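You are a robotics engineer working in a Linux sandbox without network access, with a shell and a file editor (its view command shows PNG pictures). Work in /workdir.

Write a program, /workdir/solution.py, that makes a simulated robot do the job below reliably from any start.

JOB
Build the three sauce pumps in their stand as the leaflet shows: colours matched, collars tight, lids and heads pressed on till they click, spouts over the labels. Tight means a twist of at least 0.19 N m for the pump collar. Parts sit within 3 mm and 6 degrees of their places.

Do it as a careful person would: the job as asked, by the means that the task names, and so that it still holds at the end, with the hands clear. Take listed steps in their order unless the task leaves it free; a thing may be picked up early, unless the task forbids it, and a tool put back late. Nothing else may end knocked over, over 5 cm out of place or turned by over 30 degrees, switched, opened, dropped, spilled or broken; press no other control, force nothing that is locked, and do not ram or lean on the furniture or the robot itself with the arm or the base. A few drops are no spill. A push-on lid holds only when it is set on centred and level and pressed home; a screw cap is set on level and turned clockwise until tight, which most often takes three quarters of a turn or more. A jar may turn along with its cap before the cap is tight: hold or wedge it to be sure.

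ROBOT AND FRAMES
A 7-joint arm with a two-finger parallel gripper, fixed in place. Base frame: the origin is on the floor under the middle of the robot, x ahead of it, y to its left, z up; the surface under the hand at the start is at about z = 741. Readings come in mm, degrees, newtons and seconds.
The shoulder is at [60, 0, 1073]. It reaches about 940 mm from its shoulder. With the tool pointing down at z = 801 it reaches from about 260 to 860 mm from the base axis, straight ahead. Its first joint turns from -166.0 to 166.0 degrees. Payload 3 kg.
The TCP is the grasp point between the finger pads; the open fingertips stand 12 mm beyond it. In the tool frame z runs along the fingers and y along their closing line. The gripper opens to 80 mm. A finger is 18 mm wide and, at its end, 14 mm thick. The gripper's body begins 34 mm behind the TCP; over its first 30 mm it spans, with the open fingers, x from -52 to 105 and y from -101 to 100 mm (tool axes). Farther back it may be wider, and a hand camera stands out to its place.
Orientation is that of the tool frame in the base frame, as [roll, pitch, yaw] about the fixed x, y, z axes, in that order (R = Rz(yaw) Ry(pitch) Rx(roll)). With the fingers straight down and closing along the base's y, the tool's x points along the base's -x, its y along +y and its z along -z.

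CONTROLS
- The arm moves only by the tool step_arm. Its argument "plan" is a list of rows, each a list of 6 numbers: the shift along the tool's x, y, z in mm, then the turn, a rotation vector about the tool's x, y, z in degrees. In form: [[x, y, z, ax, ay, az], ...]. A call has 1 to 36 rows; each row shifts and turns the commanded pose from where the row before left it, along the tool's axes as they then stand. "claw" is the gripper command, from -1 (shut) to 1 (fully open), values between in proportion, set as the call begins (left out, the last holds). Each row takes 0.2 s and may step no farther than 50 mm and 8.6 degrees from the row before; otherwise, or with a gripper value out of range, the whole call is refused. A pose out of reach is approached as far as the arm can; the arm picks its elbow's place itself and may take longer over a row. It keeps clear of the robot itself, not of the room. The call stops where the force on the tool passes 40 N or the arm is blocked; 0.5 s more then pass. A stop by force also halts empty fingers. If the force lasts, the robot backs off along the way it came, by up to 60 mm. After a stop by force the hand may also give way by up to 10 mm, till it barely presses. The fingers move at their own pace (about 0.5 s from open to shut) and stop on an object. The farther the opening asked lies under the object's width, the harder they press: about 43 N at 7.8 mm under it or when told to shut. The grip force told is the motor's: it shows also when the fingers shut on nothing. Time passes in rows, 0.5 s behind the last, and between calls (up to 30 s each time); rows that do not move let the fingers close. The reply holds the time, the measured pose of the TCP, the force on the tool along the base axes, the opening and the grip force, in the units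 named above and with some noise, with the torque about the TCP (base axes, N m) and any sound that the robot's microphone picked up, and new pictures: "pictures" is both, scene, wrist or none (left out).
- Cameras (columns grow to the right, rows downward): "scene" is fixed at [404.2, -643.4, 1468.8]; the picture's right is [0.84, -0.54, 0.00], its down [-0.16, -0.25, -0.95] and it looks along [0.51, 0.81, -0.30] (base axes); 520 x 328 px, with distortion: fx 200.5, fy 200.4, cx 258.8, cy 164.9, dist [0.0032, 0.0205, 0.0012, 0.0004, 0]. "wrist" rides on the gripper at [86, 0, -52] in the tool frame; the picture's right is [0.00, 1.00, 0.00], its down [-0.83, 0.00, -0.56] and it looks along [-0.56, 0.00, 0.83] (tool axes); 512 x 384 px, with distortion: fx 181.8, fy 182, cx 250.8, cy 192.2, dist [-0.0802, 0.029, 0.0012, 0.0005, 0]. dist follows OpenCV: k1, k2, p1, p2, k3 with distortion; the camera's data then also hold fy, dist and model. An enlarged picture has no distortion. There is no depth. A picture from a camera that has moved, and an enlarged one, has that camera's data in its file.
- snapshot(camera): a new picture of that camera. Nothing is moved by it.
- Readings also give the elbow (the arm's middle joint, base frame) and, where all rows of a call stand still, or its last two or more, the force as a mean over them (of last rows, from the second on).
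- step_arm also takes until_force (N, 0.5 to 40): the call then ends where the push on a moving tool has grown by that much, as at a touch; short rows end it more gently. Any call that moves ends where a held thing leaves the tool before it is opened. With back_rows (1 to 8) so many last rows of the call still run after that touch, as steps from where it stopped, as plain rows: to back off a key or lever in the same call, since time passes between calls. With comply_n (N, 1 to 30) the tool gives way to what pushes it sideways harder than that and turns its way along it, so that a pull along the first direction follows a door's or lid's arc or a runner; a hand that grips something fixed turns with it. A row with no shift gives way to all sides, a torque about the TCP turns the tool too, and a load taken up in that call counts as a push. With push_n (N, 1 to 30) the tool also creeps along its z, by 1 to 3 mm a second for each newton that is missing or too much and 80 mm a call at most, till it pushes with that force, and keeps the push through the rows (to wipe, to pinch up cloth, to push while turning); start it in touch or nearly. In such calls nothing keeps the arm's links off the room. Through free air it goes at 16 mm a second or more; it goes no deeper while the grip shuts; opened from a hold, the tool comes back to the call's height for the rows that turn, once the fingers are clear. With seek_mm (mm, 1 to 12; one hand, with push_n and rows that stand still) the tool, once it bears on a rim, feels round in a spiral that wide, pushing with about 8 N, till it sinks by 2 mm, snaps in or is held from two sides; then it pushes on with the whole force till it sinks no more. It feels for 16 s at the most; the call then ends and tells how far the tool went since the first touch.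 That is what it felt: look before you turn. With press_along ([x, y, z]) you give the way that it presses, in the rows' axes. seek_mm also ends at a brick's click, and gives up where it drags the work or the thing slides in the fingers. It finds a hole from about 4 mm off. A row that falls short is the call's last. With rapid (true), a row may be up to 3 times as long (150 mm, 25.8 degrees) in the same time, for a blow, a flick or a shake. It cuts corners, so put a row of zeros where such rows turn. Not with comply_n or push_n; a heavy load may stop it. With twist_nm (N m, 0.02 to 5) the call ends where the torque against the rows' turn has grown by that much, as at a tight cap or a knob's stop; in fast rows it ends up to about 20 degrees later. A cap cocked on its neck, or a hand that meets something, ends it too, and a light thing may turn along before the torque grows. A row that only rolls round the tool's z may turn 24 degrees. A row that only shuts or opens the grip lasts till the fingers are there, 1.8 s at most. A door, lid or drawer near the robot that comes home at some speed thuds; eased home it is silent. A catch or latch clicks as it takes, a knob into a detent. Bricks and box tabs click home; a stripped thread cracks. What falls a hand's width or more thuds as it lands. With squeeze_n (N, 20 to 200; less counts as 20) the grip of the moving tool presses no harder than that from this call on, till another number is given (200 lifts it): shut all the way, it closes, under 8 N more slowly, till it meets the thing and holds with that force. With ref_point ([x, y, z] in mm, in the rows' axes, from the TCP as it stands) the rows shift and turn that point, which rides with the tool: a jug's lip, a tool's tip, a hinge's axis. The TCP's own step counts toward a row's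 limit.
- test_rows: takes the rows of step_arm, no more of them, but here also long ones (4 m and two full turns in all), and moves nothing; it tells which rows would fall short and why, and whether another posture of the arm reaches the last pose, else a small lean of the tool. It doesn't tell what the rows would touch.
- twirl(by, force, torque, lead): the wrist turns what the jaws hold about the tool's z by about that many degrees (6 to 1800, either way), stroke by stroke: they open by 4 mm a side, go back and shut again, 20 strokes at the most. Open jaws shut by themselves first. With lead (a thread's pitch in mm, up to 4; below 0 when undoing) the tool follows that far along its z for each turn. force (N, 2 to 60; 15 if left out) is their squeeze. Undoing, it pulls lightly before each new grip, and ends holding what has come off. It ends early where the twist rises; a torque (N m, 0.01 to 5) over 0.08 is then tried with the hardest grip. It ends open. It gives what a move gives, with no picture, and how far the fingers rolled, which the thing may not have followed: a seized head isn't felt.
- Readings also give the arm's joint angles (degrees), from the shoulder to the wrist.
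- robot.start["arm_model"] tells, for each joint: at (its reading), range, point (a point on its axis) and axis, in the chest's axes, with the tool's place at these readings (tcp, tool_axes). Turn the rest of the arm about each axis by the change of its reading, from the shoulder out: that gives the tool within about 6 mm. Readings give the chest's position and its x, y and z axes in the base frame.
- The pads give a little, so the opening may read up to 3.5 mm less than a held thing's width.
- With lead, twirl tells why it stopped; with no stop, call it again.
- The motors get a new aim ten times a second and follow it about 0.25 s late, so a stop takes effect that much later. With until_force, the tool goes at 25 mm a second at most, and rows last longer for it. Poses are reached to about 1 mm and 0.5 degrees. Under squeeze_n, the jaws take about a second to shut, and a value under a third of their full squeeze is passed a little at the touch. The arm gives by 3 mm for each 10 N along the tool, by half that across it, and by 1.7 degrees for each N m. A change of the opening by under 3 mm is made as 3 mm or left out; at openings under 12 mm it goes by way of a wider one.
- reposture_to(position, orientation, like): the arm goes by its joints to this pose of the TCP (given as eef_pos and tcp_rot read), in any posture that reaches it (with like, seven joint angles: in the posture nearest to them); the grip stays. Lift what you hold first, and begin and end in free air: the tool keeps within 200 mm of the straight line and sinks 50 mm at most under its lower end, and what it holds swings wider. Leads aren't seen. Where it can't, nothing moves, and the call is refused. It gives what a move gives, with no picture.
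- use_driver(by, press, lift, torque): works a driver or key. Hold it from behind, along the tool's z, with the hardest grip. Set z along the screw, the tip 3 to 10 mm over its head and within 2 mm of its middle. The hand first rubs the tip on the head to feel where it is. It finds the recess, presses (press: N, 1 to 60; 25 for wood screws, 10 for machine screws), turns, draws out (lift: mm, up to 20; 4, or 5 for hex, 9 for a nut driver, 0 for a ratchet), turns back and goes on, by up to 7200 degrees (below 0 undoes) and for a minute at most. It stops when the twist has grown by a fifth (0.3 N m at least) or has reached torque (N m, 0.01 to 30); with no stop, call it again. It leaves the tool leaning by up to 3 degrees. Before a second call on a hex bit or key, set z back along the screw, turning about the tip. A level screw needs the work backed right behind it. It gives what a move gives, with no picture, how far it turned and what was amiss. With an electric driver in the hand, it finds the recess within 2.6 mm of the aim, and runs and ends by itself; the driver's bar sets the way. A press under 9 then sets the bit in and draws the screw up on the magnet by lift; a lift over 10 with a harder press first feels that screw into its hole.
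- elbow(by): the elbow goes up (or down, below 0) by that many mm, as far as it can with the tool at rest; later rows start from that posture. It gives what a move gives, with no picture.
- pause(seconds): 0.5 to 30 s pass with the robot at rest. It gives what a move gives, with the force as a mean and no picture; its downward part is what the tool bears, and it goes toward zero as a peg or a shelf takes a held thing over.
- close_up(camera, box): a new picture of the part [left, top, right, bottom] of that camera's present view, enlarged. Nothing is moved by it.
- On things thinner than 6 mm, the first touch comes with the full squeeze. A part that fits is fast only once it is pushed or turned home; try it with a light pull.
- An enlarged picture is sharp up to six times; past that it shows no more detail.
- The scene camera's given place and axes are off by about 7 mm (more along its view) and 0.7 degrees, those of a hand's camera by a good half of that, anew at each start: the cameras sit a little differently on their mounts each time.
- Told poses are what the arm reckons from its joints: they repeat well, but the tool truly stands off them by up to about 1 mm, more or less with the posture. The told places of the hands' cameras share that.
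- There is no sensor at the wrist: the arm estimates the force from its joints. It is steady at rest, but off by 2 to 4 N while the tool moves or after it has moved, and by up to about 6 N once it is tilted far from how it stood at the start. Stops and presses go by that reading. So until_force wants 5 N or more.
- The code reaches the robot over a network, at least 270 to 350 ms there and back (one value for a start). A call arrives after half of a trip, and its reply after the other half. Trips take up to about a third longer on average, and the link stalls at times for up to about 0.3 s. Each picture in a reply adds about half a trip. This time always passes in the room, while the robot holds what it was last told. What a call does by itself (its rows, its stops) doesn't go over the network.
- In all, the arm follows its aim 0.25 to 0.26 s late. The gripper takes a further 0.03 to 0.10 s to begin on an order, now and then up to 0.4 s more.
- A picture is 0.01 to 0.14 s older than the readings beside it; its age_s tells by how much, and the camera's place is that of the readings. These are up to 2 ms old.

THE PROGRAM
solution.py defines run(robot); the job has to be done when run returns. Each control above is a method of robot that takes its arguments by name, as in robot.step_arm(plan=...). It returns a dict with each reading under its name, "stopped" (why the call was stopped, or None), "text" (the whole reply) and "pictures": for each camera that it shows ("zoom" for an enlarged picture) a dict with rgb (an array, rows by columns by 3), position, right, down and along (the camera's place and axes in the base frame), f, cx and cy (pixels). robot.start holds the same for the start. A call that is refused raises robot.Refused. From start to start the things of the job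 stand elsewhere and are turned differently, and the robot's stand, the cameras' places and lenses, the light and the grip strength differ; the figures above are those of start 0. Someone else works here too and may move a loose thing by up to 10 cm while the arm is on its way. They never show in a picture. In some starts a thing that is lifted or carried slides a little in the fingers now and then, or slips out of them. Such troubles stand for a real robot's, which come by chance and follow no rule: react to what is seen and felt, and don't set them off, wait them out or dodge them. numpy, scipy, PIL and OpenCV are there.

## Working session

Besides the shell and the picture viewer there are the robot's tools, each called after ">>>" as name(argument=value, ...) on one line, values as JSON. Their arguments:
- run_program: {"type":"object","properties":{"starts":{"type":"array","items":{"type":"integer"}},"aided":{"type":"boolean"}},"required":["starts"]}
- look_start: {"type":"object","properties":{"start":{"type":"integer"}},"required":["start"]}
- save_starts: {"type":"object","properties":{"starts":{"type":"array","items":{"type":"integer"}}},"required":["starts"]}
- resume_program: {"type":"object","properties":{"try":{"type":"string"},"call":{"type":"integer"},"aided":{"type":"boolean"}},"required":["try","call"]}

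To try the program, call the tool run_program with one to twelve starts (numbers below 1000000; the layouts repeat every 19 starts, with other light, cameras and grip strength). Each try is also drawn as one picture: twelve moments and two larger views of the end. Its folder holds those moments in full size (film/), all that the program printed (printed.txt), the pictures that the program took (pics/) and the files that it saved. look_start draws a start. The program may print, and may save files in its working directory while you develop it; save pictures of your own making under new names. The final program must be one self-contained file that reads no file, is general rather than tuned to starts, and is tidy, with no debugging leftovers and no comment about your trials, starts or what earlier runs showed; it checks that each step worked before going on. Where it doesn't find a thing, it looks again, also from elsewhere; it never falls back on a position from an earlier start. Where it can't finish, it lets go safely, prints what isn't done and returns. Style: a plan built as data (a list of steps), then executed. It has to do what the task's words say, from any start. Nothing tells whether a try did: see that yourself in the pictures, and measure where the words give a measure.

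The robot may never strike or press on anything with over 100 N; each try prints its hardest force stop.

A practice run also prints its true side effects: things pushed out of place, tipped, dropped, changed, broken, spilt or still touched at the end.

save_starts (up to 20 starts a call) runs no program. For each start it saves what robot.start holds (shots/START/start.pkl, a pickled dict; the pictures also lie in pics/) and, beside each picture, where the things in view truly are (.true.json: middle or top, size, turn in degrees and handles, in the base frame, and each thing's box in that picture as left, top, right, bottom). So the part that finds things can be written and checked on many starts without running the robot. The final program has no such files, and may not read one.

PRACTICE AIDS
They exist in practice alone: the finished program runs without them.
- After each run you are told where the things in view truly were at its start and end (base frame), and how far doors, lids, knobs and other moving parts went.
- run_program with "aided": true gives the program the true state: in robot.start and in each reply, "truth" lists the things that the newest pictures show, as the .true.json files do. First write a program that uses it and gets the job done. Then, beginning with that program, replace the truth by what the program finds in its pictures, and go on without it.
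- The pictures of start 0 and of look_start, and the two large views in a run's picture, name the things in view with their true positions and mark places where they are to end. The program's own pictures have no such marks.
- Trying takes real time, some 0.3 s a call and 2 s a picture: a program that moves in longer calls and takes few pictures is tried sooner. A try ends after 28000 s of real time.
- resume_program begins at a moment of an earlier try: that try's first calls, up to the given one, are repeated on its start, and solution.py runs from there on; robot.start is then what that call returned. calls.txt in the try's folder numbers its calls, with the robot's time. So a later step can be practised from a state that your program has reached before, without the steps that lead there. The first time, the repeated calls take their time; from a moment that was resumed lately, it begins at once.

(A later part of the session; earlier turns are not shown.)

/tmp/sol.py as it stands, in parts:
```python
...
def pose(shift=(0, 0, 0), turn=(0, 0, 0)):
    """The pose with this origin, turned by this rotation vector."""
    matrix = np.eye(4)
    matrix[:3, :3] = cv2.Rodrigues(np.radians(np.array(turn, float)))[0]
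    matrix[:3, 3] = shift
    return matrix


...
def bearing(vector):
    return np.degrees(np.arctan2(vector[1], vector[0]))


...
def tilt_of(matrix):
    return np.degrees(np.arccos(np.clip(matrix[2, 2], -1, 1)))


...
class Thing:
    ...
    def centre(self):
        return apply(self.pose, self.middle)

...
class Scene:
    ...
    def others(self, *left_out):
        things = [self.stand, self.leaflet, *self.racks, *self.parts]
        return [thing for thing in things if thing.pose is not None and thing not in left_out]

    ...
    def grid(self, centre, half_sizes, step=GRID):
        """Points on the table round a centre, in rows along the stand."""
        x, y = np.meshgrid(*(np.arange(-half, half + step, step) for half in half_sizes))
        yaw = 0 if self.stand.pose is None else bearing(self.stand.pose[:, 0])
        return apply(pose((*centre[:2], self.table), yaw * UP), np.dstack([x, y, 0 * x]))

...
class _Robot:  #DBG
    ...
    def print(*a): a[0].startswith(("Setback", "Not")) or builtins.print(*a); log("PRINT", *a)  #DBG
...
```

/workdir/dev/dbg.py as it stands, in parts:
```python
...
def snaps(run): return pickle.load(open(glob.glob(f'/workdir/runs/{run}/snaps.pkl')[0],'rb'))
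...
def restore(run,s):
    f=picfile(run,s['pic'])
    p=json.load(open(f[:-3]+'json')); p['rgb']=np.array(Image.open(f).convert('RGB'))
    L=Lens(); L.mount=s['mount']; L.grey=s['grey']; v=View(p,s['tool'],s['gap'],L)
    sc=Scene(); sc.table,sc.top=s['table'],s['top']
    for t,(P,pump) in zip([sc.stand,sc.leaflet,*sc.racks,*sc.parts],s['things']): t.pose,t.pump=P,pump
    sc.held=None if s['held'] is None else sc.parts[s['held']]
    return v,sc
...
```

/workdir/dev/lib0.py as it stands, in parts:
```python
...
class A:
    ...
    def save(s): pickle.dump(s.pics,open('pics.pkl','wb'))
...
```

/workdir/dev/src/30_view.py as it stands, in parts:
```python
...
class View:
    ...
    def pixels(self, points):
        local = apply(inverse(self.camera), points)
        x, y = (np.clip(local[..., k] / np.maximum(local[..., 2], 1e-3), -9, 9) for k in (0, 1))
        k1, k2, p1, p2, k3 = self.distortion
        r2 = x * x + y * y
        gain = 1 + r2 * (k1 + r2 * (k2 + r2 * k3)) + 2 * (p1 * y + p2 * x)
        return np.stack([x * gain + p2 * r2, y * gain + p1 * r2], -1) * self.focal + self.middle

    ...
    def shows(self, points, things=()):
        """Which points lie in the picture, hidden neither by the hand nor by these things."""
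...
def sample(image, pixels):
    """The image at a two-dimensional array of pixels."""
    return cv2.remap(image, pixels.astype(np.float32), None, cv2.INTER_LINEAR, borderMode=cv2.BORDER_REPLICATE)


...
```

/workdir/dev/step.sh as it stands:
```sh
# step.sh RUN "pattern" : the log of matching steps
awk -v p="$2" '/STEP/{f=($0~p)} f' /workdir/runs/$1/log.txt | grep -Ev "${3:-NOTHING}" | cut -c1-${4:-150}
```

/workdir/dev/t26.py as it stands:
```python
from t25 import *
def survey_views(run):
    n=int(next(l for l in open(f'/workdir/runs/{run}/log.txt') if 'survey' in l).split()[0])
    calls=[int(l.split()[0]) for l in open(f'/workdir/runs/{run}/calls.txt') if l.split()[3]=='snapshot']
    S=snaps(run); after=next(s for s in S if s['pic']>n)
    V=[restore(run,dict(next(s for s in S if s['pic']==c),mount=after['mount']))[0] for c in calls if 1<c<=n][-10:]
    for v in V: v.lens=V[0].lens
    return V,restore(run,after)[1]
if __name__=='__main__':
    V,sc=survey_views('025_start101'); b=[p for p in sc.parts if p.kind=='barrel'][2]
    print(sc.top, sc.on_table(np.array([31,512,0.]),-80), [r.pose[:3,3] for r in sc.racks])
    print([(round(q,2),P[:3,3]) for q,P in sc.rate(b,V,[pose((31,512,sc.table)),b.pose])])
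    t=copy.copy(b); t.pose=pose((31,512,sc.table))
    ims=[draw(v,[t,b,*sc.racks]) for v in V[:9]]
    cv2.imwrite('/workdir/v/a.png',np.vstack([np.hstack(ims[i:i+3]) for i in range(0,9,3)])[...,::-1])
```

View /workdir/v/a.png

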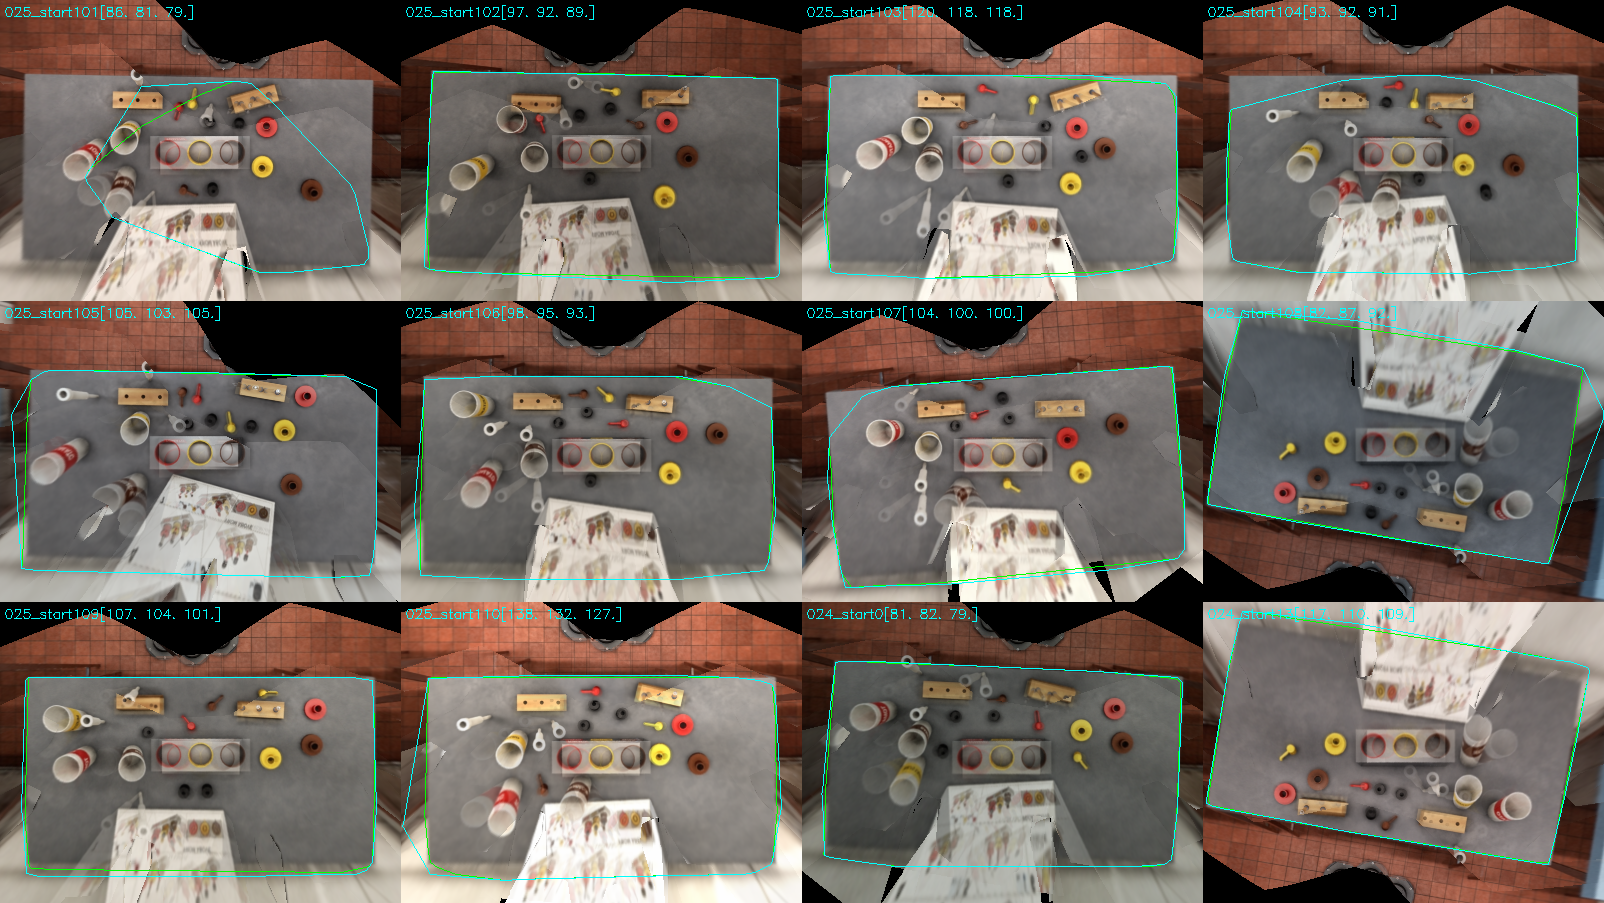

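```bash
cd /workdir/dev && cat > t28.py <<'EOF'
from t26 import *
import os
runs=[os.path.basename(d) for d in sorted(glob.glob('/workdir/runs/02[1245]_*'))]
for run in runs:
    V,sc=survey_views(run); grid=sc.grid(sc.stand.centre(),(500,250),8)
    C=[sample(v.smooth,v.pixels(grid))[v.shows(grid)] for v in V]
    def grey(v):
        colours = v.smooth[:v.size[1] * 3 // 5].reshape(-1, 3); top = colours.max(1)
        return colours[(colours.min(1) > 0.68 * top) & (top > 45) & (top < 165)]
    print(run,V[0].lens.grey.round(),np.median(np.vstack(C[:6]),0).round(),np.median(np.vstack([grey(v) for v in V[:6]]),0).round(),[int(np.median(c[:,1])) for c in C])
EOF
python3 t28.py; python3 - <<'EOF'
from PIL import Image
import glob
ims=[Image.open(sorted(glob.glob(f'/workdir/runs/025_start{n}/pics/000_wrist.png'))[0]) for n in (101,108,110)]
W=Image.new('RGB',(512*3,384))
for i,m in enumerate(ims): W.paste(m,(512*i,0))
W.save('/workdir/v/a.png')
EOF
```

```text
021_start1 [92. 87. 82.] [101.  93.  86.] [98. 93. 88.] [96, 94, 88, 83, 92, 97, 93, 94, 105, 94]
021_start10 [102. 101. 103.] [105. 103. 102.] [103. 103. 105.] [109, 100, 97, 94, 107, 111, 104, 93, 92, 101]
021_start11 [92. 92. 97.] [97. 96. 98.] [94. 94. 99.] [97, 95, 92, 88, 96, 99, 94, 101, 93, 108]
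021_start12 [94. 88. 83.] [96. 87. 81.] [96. 89. 84.] [92, 89, 82, 85, 89, 83, 86, 97, 87, 97]
021_start14 [88. 87. 88.] [99. 97. 98.] [101. 100. 102.] [97, 93, 89, 100, 101, 99, 97, 106, 100, 104]
021_start15 [100.  96.  92.] [94. 88. 83.] [95. 90. 87.] [90, 86, 89, 83, 87, 88, 84, 83, 82, 94]
021_start16 [113. 112. 111.] [122. 118. 113.] [119. 118. 115.] [120, 119, 115, 111, 115, 121, 113, 110, 114, 119]
021_start18 [104. 100.  99.] [94. 89. 85.] [93. 90. 88.] [105, 89, 88, 86, 90, 84, 94, 87, 85, 96]
021_start5 [112. 109. 105.] [105. 100.  93.] [103. 101.  97.] [104, 89, 106, 91, 98, 105, 97, 102, 93, 106]
021_start7 [89. 84. 85.] [92. 84. 82.] [90. 85. 86.] [90, 82, 73, 81, 87, 84, 78, 88, 86, 91]
021_start8 [95. 94. 99.] [96. 94. 97.] [95. 95. 99.] [96, 95, 90, 95, 87, 98, 97, 85, 86, 90]
021_start9 [ 96.  95. 100.] [98. 95. 96.] [ 99.  98. 101.] [95, 95, 98, 92, 96, 89, 91, 106, 97, 106]
022_start1 [92. 87. 82.] [98. 90. 83.] [96. 91. 86.] [82, 94, 88, 82, 92, 97, 93, 101, 106, 91]
022_start10 [102. 101. 103.] [104. 102. 102.] [103. 103. 104.] [109, 100, 97, 94, 106, 107, 104, 106, 99, 101]
022_start12 [94. 88. 83.] [96. 87. 80.] [96. 89. 84.] [92, 89, 82, 85, 89, 83, 86, 97, 87, 97]
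022_start16 [113. 112. 111.] [122. 118. 113.] [119. 118. 115.] [120, 120, 115, 111, 116, 121, 112, 110, 114, 119]
022_start18 [104. 100.  99.] [97. 92. 88.] [97. 93. 91.] [83, 92, 93, 103, 92, 90, 105, 89, 91, 91]
022_start9 [ 96.  95. 100.] [98. 95. 96.] [ 99.  98. 101.] [95, 94, 97, 92, 96, 89, 91, 106, 97, 109]
024_start0 [81. 82. 79.] [87. 85. 79.] [85. 86. 83.] [78, 86, 87, 72, 94, 88, 87, 98, 88, 91]
024_start13 [117. 110. 109.] [122. 113. 110.] [118. 110. 109.] [111, 116, 114, 106, 115, 106, 104, 120, 115, 112]
024_start17 [87. 79. 71.] [90. 78. 68.] [86. 77. 69.] [82, 78, 87, 77, 70, 68, 87, 78, 77, 73]
024_start2 [97. 89. 90.] [113. 101. 101.] [109. 100. 101.] [104, 107, 95, 88, 98, 105, 100, 96, 104, 117]
024_start4 [88. 85. 88.] [88. 85. 86.] [90. 88. 91.] [84, 85, 89, 77, 81, 87, 85, 91, 90, 86]
024_start6 [90. 93. 94.] [95. 96. 94.] [ 96. 100. 100.] [97, 102, 93, 84, 101, 93, 97, 97, 93, 98]
025_start101 [86. 81. 79.] [108. 101.  97.] [110. 104. 103.] [99, 101, 95, 106, 105, 99, 106, 100, 96, 105]
025_start102 [97. 92. 89.] [84. 79. 74.] [85. 81. 78.] [79, 80, 77, 76, 68, 87, 88, 79, 73, 93]
025_start103 [120. 118. 118.] [126. 121. 118.] [124. 121. 121.] [126, 124, 117, 118, 118, 115, 122, 133, 126, 128]
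025_start104 [93. 92. 91.] [110. 108. 103.] [108. 107. 107.] [109, 110, 107, 96, 113, 94, 103, 98, 99, 120]
025_start105 [105. 103. 105.] [102.  99.  99.] [102. 100. 101.] [96, 97, 104, 94, 102, 112, 95, 102, 89, 101]
025_start106 [98. 95. 93.] [107. 102.  98.] [106. 103. 101.] [108, 100, 97, 93, 102, 107, 95, 99, 102, 105]
025_start107 [104. 100. 100.] [118. 111. 107.] [114. 109. 108.] [107, 116, 114, 109, 117, 98, 103, 114, 103, 117]
025_start108 [82. 87. 92.] [84. 87. 91.] [83. 87. 93.] [86, 85, 91, 81, 85, 94, 92, 100, 93, 86]
025_start109 [107. 104. 101.] [109. 105.  98.] [109. 106. 102.] [107, 104, 102, 94, 104, 108, 106, 104, 101, 108]
025_start110 [138. 132. 127.] [142. 132. 123.] [133. 127. 122.] [139, 128, 136, 122, 123, 144, 128, 142, 134, 137]
```

View /workdir/v/a.png

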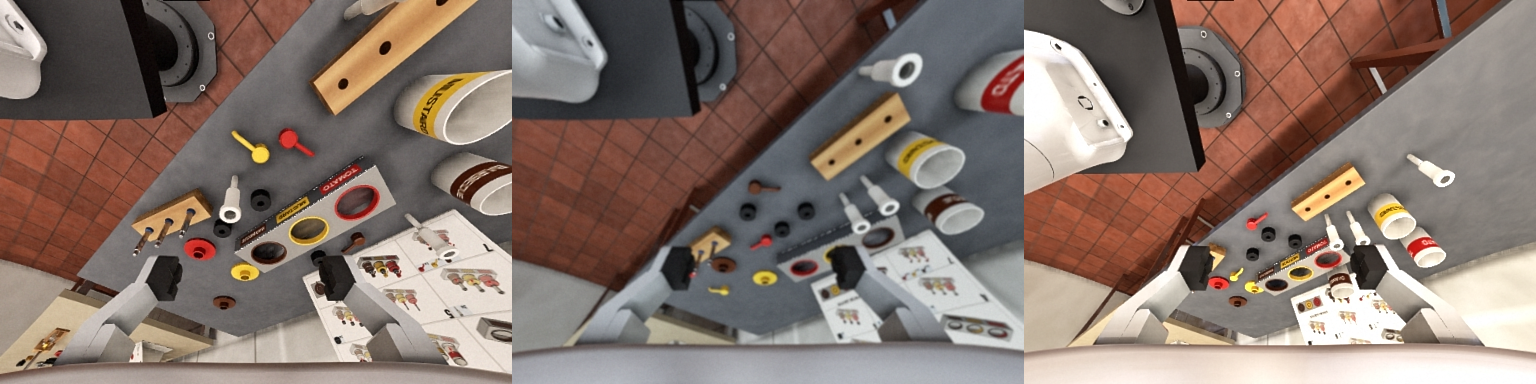

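```bash
cd /workdir/dev && sh step.sh 025_start110 "install barbecue head" | head -30; python3 - <<'EOF'
from dbg import *
S=snaps('025_start110'); v,sc=restore('025_start110',S[-1])
for t in sc.others(): print(t,t.pose[:3,3],round(tilt_of(t.pose)),round(bearing(t.pose[:,0])),t.pump)
EOF
```

```text
 569 STEP install barbecue head barbecue
 569 grasp 0.25 25.00 1 [592.2 0.1 746.2 -10.4 0.0 -0.0]
 572 confirm True [651.8 1.4 731.2] [-0.39 -0.22] 0.00
 574 confirm True [652.2 1.1 731.2] [0.39 -0.33] 0.00
 577 closed 29.20 [-0.90 0.60 0.20]
 579 grip 1 0.96 [-0.9 -0.2 15.0] [-0.75 -0.20 0.20] [-0.59 -1.1 -0.48]
 580    > step_arm ['heard: thud', 'stopped in row 21: the held thing left the tool; the commanded pose is now the measured one'] 0.00
 580 PRINT Setback: stopped in row 21: the held thing left the tool; the commanded pose is now the measured one
 584 verify 0.82 0.45 [786.3 173.2 742.2] 0.00
 585 verify 0.52 0.26 [785.5 169.4 742.2] 180.00
 586 verify 0.48 0.24 [776.5 161.1 742.2] 0.00
 587 verify 0.32 0.12 [779.1 164.0 742.2] 0.00
 590 verify 0.70 0.43 [785.0 173.8 742.2] 0.00
 591 verify 0.63 0.28 [783.8 170.1 742.2] 180.00
 592 verify 0.29 0.13 [781.5 168.7 742.2] 0.00
 595 verify 0.72 0.35 [785.9 172.6 742.2] 0.00
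 596 verify 0.60 0.28 [785.4 171.1 742.2] 180.00
 597 verify 0.56 0.26 [778.5 172.1 742.2] 0.00
 598 verify 0.32 0.09 [782.2 159.3 742.2] 0.00
 599 verify 0.89 0.47 [786.3 170.2 738.4] 24.84
 600 verify 0.83 0.54 [786.7 171.1 738.6] 16.17
 601 verify 0.83 0.64 [784.5 170.2 742.3] 94.19
 602 verify 0.82 0.87 [785.1 171.7 741.1] 91.38
 602 PRINT Setback: there is no room to grip the barbecue head
 606 verify 0.76 0.34 [785.6 171.1 742.2] 0.00
 607 verify 0.69 0.40 [789.7 170.6 742.2] 180.00
 608 verify 0.68 0.25 [789.0 171.7 742.2] 0.00
 609 verify 0.49 0.26 [784.1 168.6 742.2] 180.00
 612 verify 0.68 0.50 [785.8 173.3 742.2] 0.00
 613 verify 0.64 0.34 [787.2 170.7 742.2] 180.00
stand [531.38 487.84 731.17] 0 -48 None
leaflet [667.44 631.66 731.17] 0 -50 None
rack [514.3  160.93 731.17] 0 145 None
rack [223.03 531.17 731.17] 0 132 None
tomato jar [459.96 571.5  737.12] 0 -48 tomato
mustard jar [533.22 490.54 737.69] 0 -48 mustard
barbecue jar [607.54 407.33 737.11] 0 -48 barbecue
tomato lid [459.96 571.5  825.98] 0 -48 tomato
mustard lid [533.22 490.54 826.21] 0 -48 mustard
barbecue lid [607.54 407.33 825.9 ] 0 -48 barbecue
barrel [459.96 571.5  747.26] 0 -48 tomato
barrel [533.22 490.54 747.57] 0 -48 mustard
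barrel [607.54 407.33 746.93] 0 -48 barbecue
plunger [533.22 490.54 803.05] 0 -48 mustard
plunger [607.09 407.56 803.03] 0 -48 barbecue
plunger [459.96 571.5  802.82] 0 -48 tomato
collar [460.36 571.9  838.64] 0 -48 tomato
collar [533.59 490.94 838.89] 0 -48 mustard
collar [607.63 407.75 838.97] 0 -48 barbecue
tomato head [459.91 571.7  886.55] 0 -47 tomato
mustard head [532.75 490.52 886.64] 0 -48 mustard
```

View /workdir/runs/025_start110/film.png

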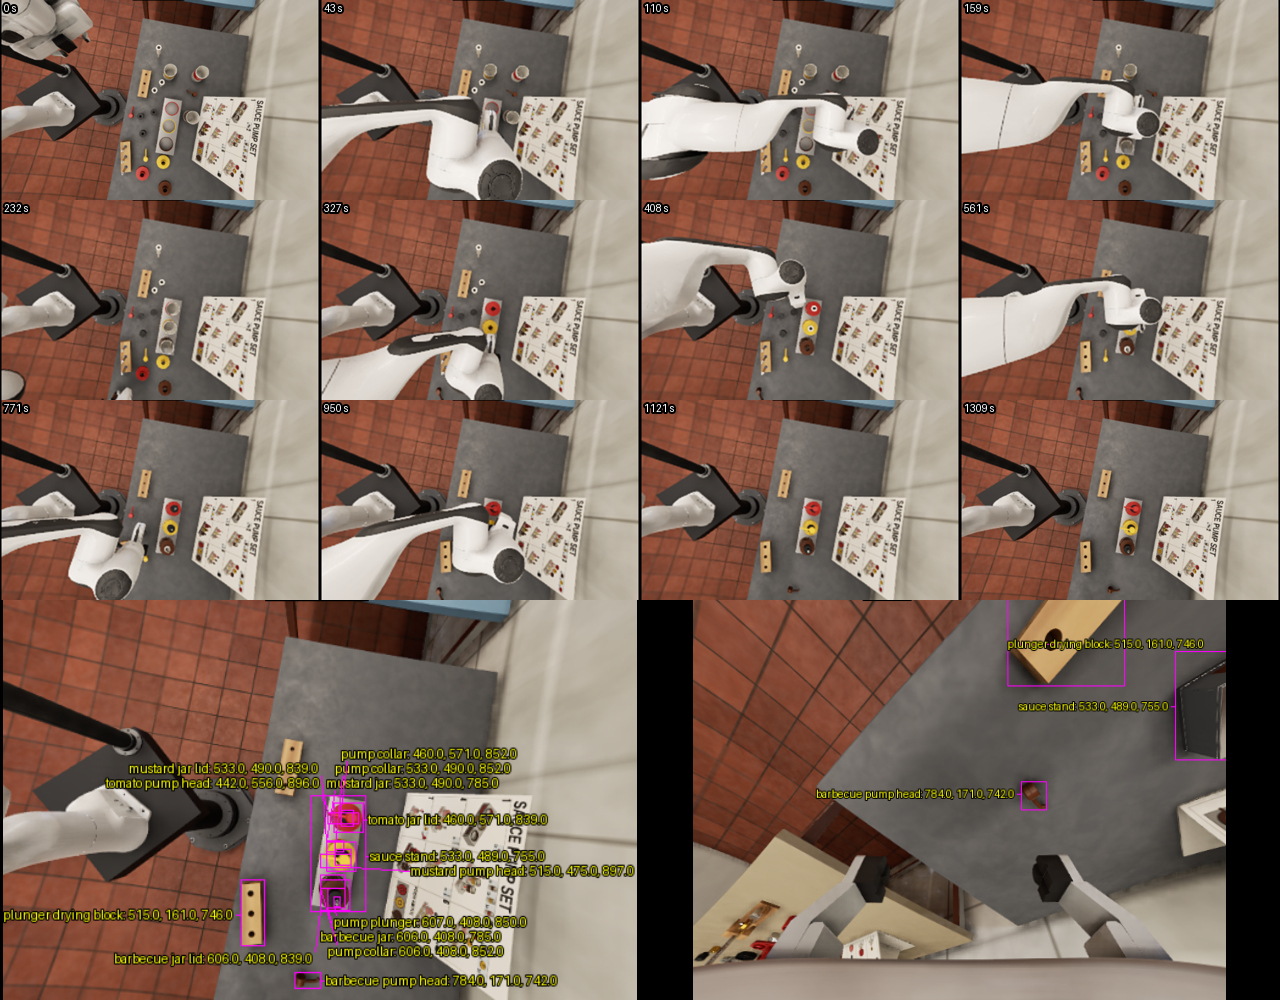

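```bash
cd /workdir/dev && sed -n '95,214p' src/20_shapes.py; cat mc.py; grep -h "held thing left" ../runs/0[12]*/log.txt | grep ">" | wc -l;  grep -l "> step_arm.*held thing left" ../runs/0[12]*/log.txt | grep -v "02[34]_"
```

```text
        return points, np.concatenate(normals), np.full(len(points), self.paint)

    def edges(self, eye, spacing):
        """The rim of the top face; a plain block has none."""
        points, tangents = [np.zeros((0, 3))], [np.zeros((0, 3))]
        for axis in range(2 * (self.paint != "plain")):
            spans = [span[[0, -1]] for span in self.spans(spacing)[:2]] + [self.high[2:]]
            spans[axis] = self.spans(spacing)[axis][1:-1]
            points.append(lattice(*spans))
            tangents.append(np.tile(np.eye(3)[axis], (len(points[-1]), 1)))
        return np.concatenate(points), np.concatenate(tangents)

    def hides(self, points, eye):
        ray = eye - points + 1e-9
        one, other = (self.low - points) / ray, (self.high - points) / ray
        enter, leave = np.minimum(one, other).max(-1), np.maximum(one, other).min(-1)
        return self.solid & (np.maximum(enter, 0.005) < np.minimum(leave, 1))


RING_PITCH = 110.0


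def solids_of(kind, sauce):
    """The solids of a thing, in a frame at the middle of its foot. Spouts point along -y."""
    if kind == "stand":
        return [Block((-170, -56, 0), (170, 56, 45), solid=False)] + [
            Turned([(43, 46, paint), (42, 47), (40, 47), (39, 46.2), (39, 33.6, "plain"), (43, 33.6)],
                   pose((RING_PITCH * (index - 1), 0, 0))) for index, paint in enumerate(SAUCES)]
    if kind == "rack":
        return [Block((-90, -30, 0), (90, 30, 30), "wood")]
    if kind == "leaflet":
        return [Block((-211, 0, -3), (211, 400, 0), "white", pose(turn=(61, 0, 0)))]
    outline = {
        "jar": [(0, 0, "white"), (35.6, 0), (38, 2.4), (38.2, 46, sauce), (38.2, 81.6, "white"), (38, 94.6),
                (37.6, 95), (36.2, 95), (35.8, 94.6, "plain"), (35.8, 3), (0, 3)],
        "lid": [(38.5, 0, sauce), (40.8, 0), (41.4, 0.7), (41.4, 9.2), (40.8, 9.9), (15.9, 9.9), (15.9, 24.3),
                (15.2, 25), (13.2, 25), (12.5, 24.3, "plain"), (12.5, 6.4, sauce), (38.5, 6.4)],
        "barrel": [(0, 0, "white"), (4.5, 0), (6, 1.5), (6, 53), (11.1, 53), (11.8, 53.7), (11.8, 104), (15.3, 104),
                   (16, 104.6), (16, 112.3), (15.3, 113), (9.5, 113), (8.8, 112.3, "plain"), (8.8, 56), (0, 56)],
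        "plunger": [(0, 0, "blue"), (6.7, 0), (8.4, 1.7), (8.4, 29.9), (7.5, 30.8), (6, 30.8, "steel"), (6, 82.9),
                    (4, 82.9), (4, 92.2, "gleam"), (2.6, 93.6), (0, 93.6)],
        "collar": [(17.3, 0, "black"), (20, 0), (21, 1), (21, 23.8), (19.8, 25), (7.8, 25), (6.7, 23.9, "plain"),
                   (6.7, 21), (6.8, 21, "black"), (17.3, 21)],
        "head": [(4, 0, sauce), (14, 0), (15, 1), (15, 19), (12, 22), (0, 22, "plain"), (0, 10), (4, 10)],
    }[kind]
    solids = [Turned(outline)]
    if kind == "head":
        solids.append(Turned([(0, 13, sauce), (4.2, 13), (4.1, 50, "plain"), (4, 61), (0, 61)],
                             pose((0, 0, 15), (92.3, 0, 0))))
    return solids


class Thing:
    """Something on the table or in the hand. Its pose is None while it is not known, and last is then
    where it was lost; once it is built in, pump names the sauce of its pump."""

    def __init__(self, kind, sauce=None, at=None):
        self.kind, self.sauce, self.pose = kind, sauce, at
        self.last, self.pump = None, None
        self.solids = solids_of(kind, sauce)
        faces = [(solid.at, *solid.surface(6)) for solid in self.solids]
        self.points = np.concatenate([apply(frame, points) for frame, points, _, _ in faces])
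        self.normals = np.concatenate([normals @ frame[:3, :3].T for frame, _, normals, _ in faces])
        self.paints = np.concatenate([paints for *_, paints in faces])
        self.middle = (self.points.min(0) + self.points.max(0)) / 2
        self.radius = length(self.points - self.middle).max() + 3

    def __str__(self):
        return f"{self.sauce} {self.kind}" if self.sauce else self.kind

    def centre(self):
        return apply(self.pose, self.middle)

    def shell(self):
        return apply(self.pose, self.points)

    def fallen(self):
        return tilt_of(self.pose) > 15

    def lose(self):
        self.last, self.pose = self.centre(), None

    def edges(self, eye, spacing):
        points, tangents = [], []
        for solid in self.solids:
            frame = self.pose @ solid.at
            local, along = solid.edges(apply(inverse(frame), eye), spacing)
            points.append(apply(frame, local))
            tangents.append(along @ frame[:3, :3].T)
        return np.concatenate(points), np.concatenate(tangents)

    def hides(self, points, eye):
        hidden = np.zeros(len(points), bool)
        near = length(np.cross(self.centre() - eye, unit(points - eye))) < self.radius
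        for solid in self.solids if near.any() else ():
            back = inverse(self.pose @ solid.at)
            hidden[near] |= solid.hides(apply(back, points[near]), apply(back, eye))
        return hidden


def shift_between(one, other, thing):
    """How far any point of a thing moves between two of its poses."""
    return length(apply(one, thing.points) - apply(other, thing.points)).max()


def hand_boxes(gap):
    """The low and high corners of the hand's boxes in the tool frame; those that the camera sees come first."""
    half = gap / 2
    return np.sort([((-9.5, side * half, -34), (9.5, side * (half + 15), 12)) for side in (-1, 1)]
                   + [((-11, side * half, -34), (11, side * (half + 27), -10)) for side in (-1, 1)]
                   + [((-24, -101, -60), (24, 101, -34)), ((-33, -104, -110), (33, 104, -55)),
                      ((73, -15, -110), (105, 15, -36)), ((0, -15, -110), (105, 15, -68)),
                      ((-52, -15, -110), (-24, 15, -34)), ((-60, -90, -270), (60, 60, -95))], axis=1)


def box_distance(low, high, points):
    outside = np.maximum(low - points, points - high)
    return length(np.maximum(outside, 0)) + np.minimum(outside.max(-1), 0)


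# planner coverage for fallen or moved parts
from off import *
import time
st=pickle.load(open('/workdir/shots/0/start.pkl','rb'))
class R:
    start=st
    def snapshot(s,camera): return dict(pictures=dict(wrist=st['pictures']['wrist']))
def setup(n,kind,rng):
    sc=scene(n); arm=Arm(R()); pl=Planner(arm,sc)
    for k in KINDS[:KINDS.index(kind)]:
        for p,s in zip([p for p in sc.parts if p.kind==k],SAUCES): p.pump=p.sauce or s; p.pose=pl.seat(k,p.pump)
    i=rng.integers(3); part=[p for p in sc.parts if p.kind==kind][i]
    return sc,arm,pl,part,SAUCES[i]
def place(sc,part,rng,tilt,far):
    c=part.centre()
    for _ in range(200):
        P=pose((*(c+rng.uniform(*far)*heading(rng.uniform(0,360)))[:2],sc.table),rng.uniform(0,360)*UP)@resting(part,tilt*np.array([0,1,0]))
        pts=apply(P,part.points)
        if sc.on_table(pts,10).all() and cKDTree(sc.cloud(sc.others(part),c,600)[:,:2]).query(pts[:,:2])[0].min()>8: part.pose=P; return True
def solve(sc,arm,pl,part,sauce):
    seat=pl.seat(part.kind,sauce); out=[]
    for k in range(4):
        g=pl.best_grasp(part,seat) if hasattr(pl,'best_grasp') else (pl.grasp(part,seat,50+30*part.fallen()) or pl.grasp(part))
        if not g: return out+['NOGRIP']
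        tool=part.pose@g.way[-1]; grip=inverse(tool)@squared(part,tool,part.pose@g.swept); arm.aim=tool; arm.gap=spec_to_pick(part).width
        out.append(f"c{g.cost:.0f}/s{180-tilt_of(grip):.0f}")
        if pl.deliveries(part,grip,seat): return out+['ok']
        try: part.pose=pl.free_spot(part,grip,seat)[1]
        except Setback: return out+['NOSPOT']
    return out+['LOOP']
if __name__=='__main__':
  for a in sys.argv[2:]:
    kind,tilt=a.split(':'); rng=np.random.default_rng(1); res=[]; t0=time.time()
    for i in range(int(sys.argv[1])):
        sc,arm,pl,part,sauce=setup(i%19,kind,rng)
        if not place(sc,part,rng,float(tilt),(40,100)): continue
        d=arm.polar(pose(part.centre()))[0]; ax=wrap(bearing(part.pose[:,2])-bearing(part.centre()))
        r=solve(sc,arm,pl,part,sauce); res.append(r[-1]+str(len(r)-1))
        if r[-1]!='ok': print('   ',i,f"{d:.0f} {ax:.0f}",*r,end=';')
    print('\n',a,{k:res.count(k) for k in sorted(set(res))},f"{time.time()-t0:.0f}s")
5
../runs/021_start16/log.txt
../runs/025_start106/log.txt
../runs/025_start110/log.txt
```

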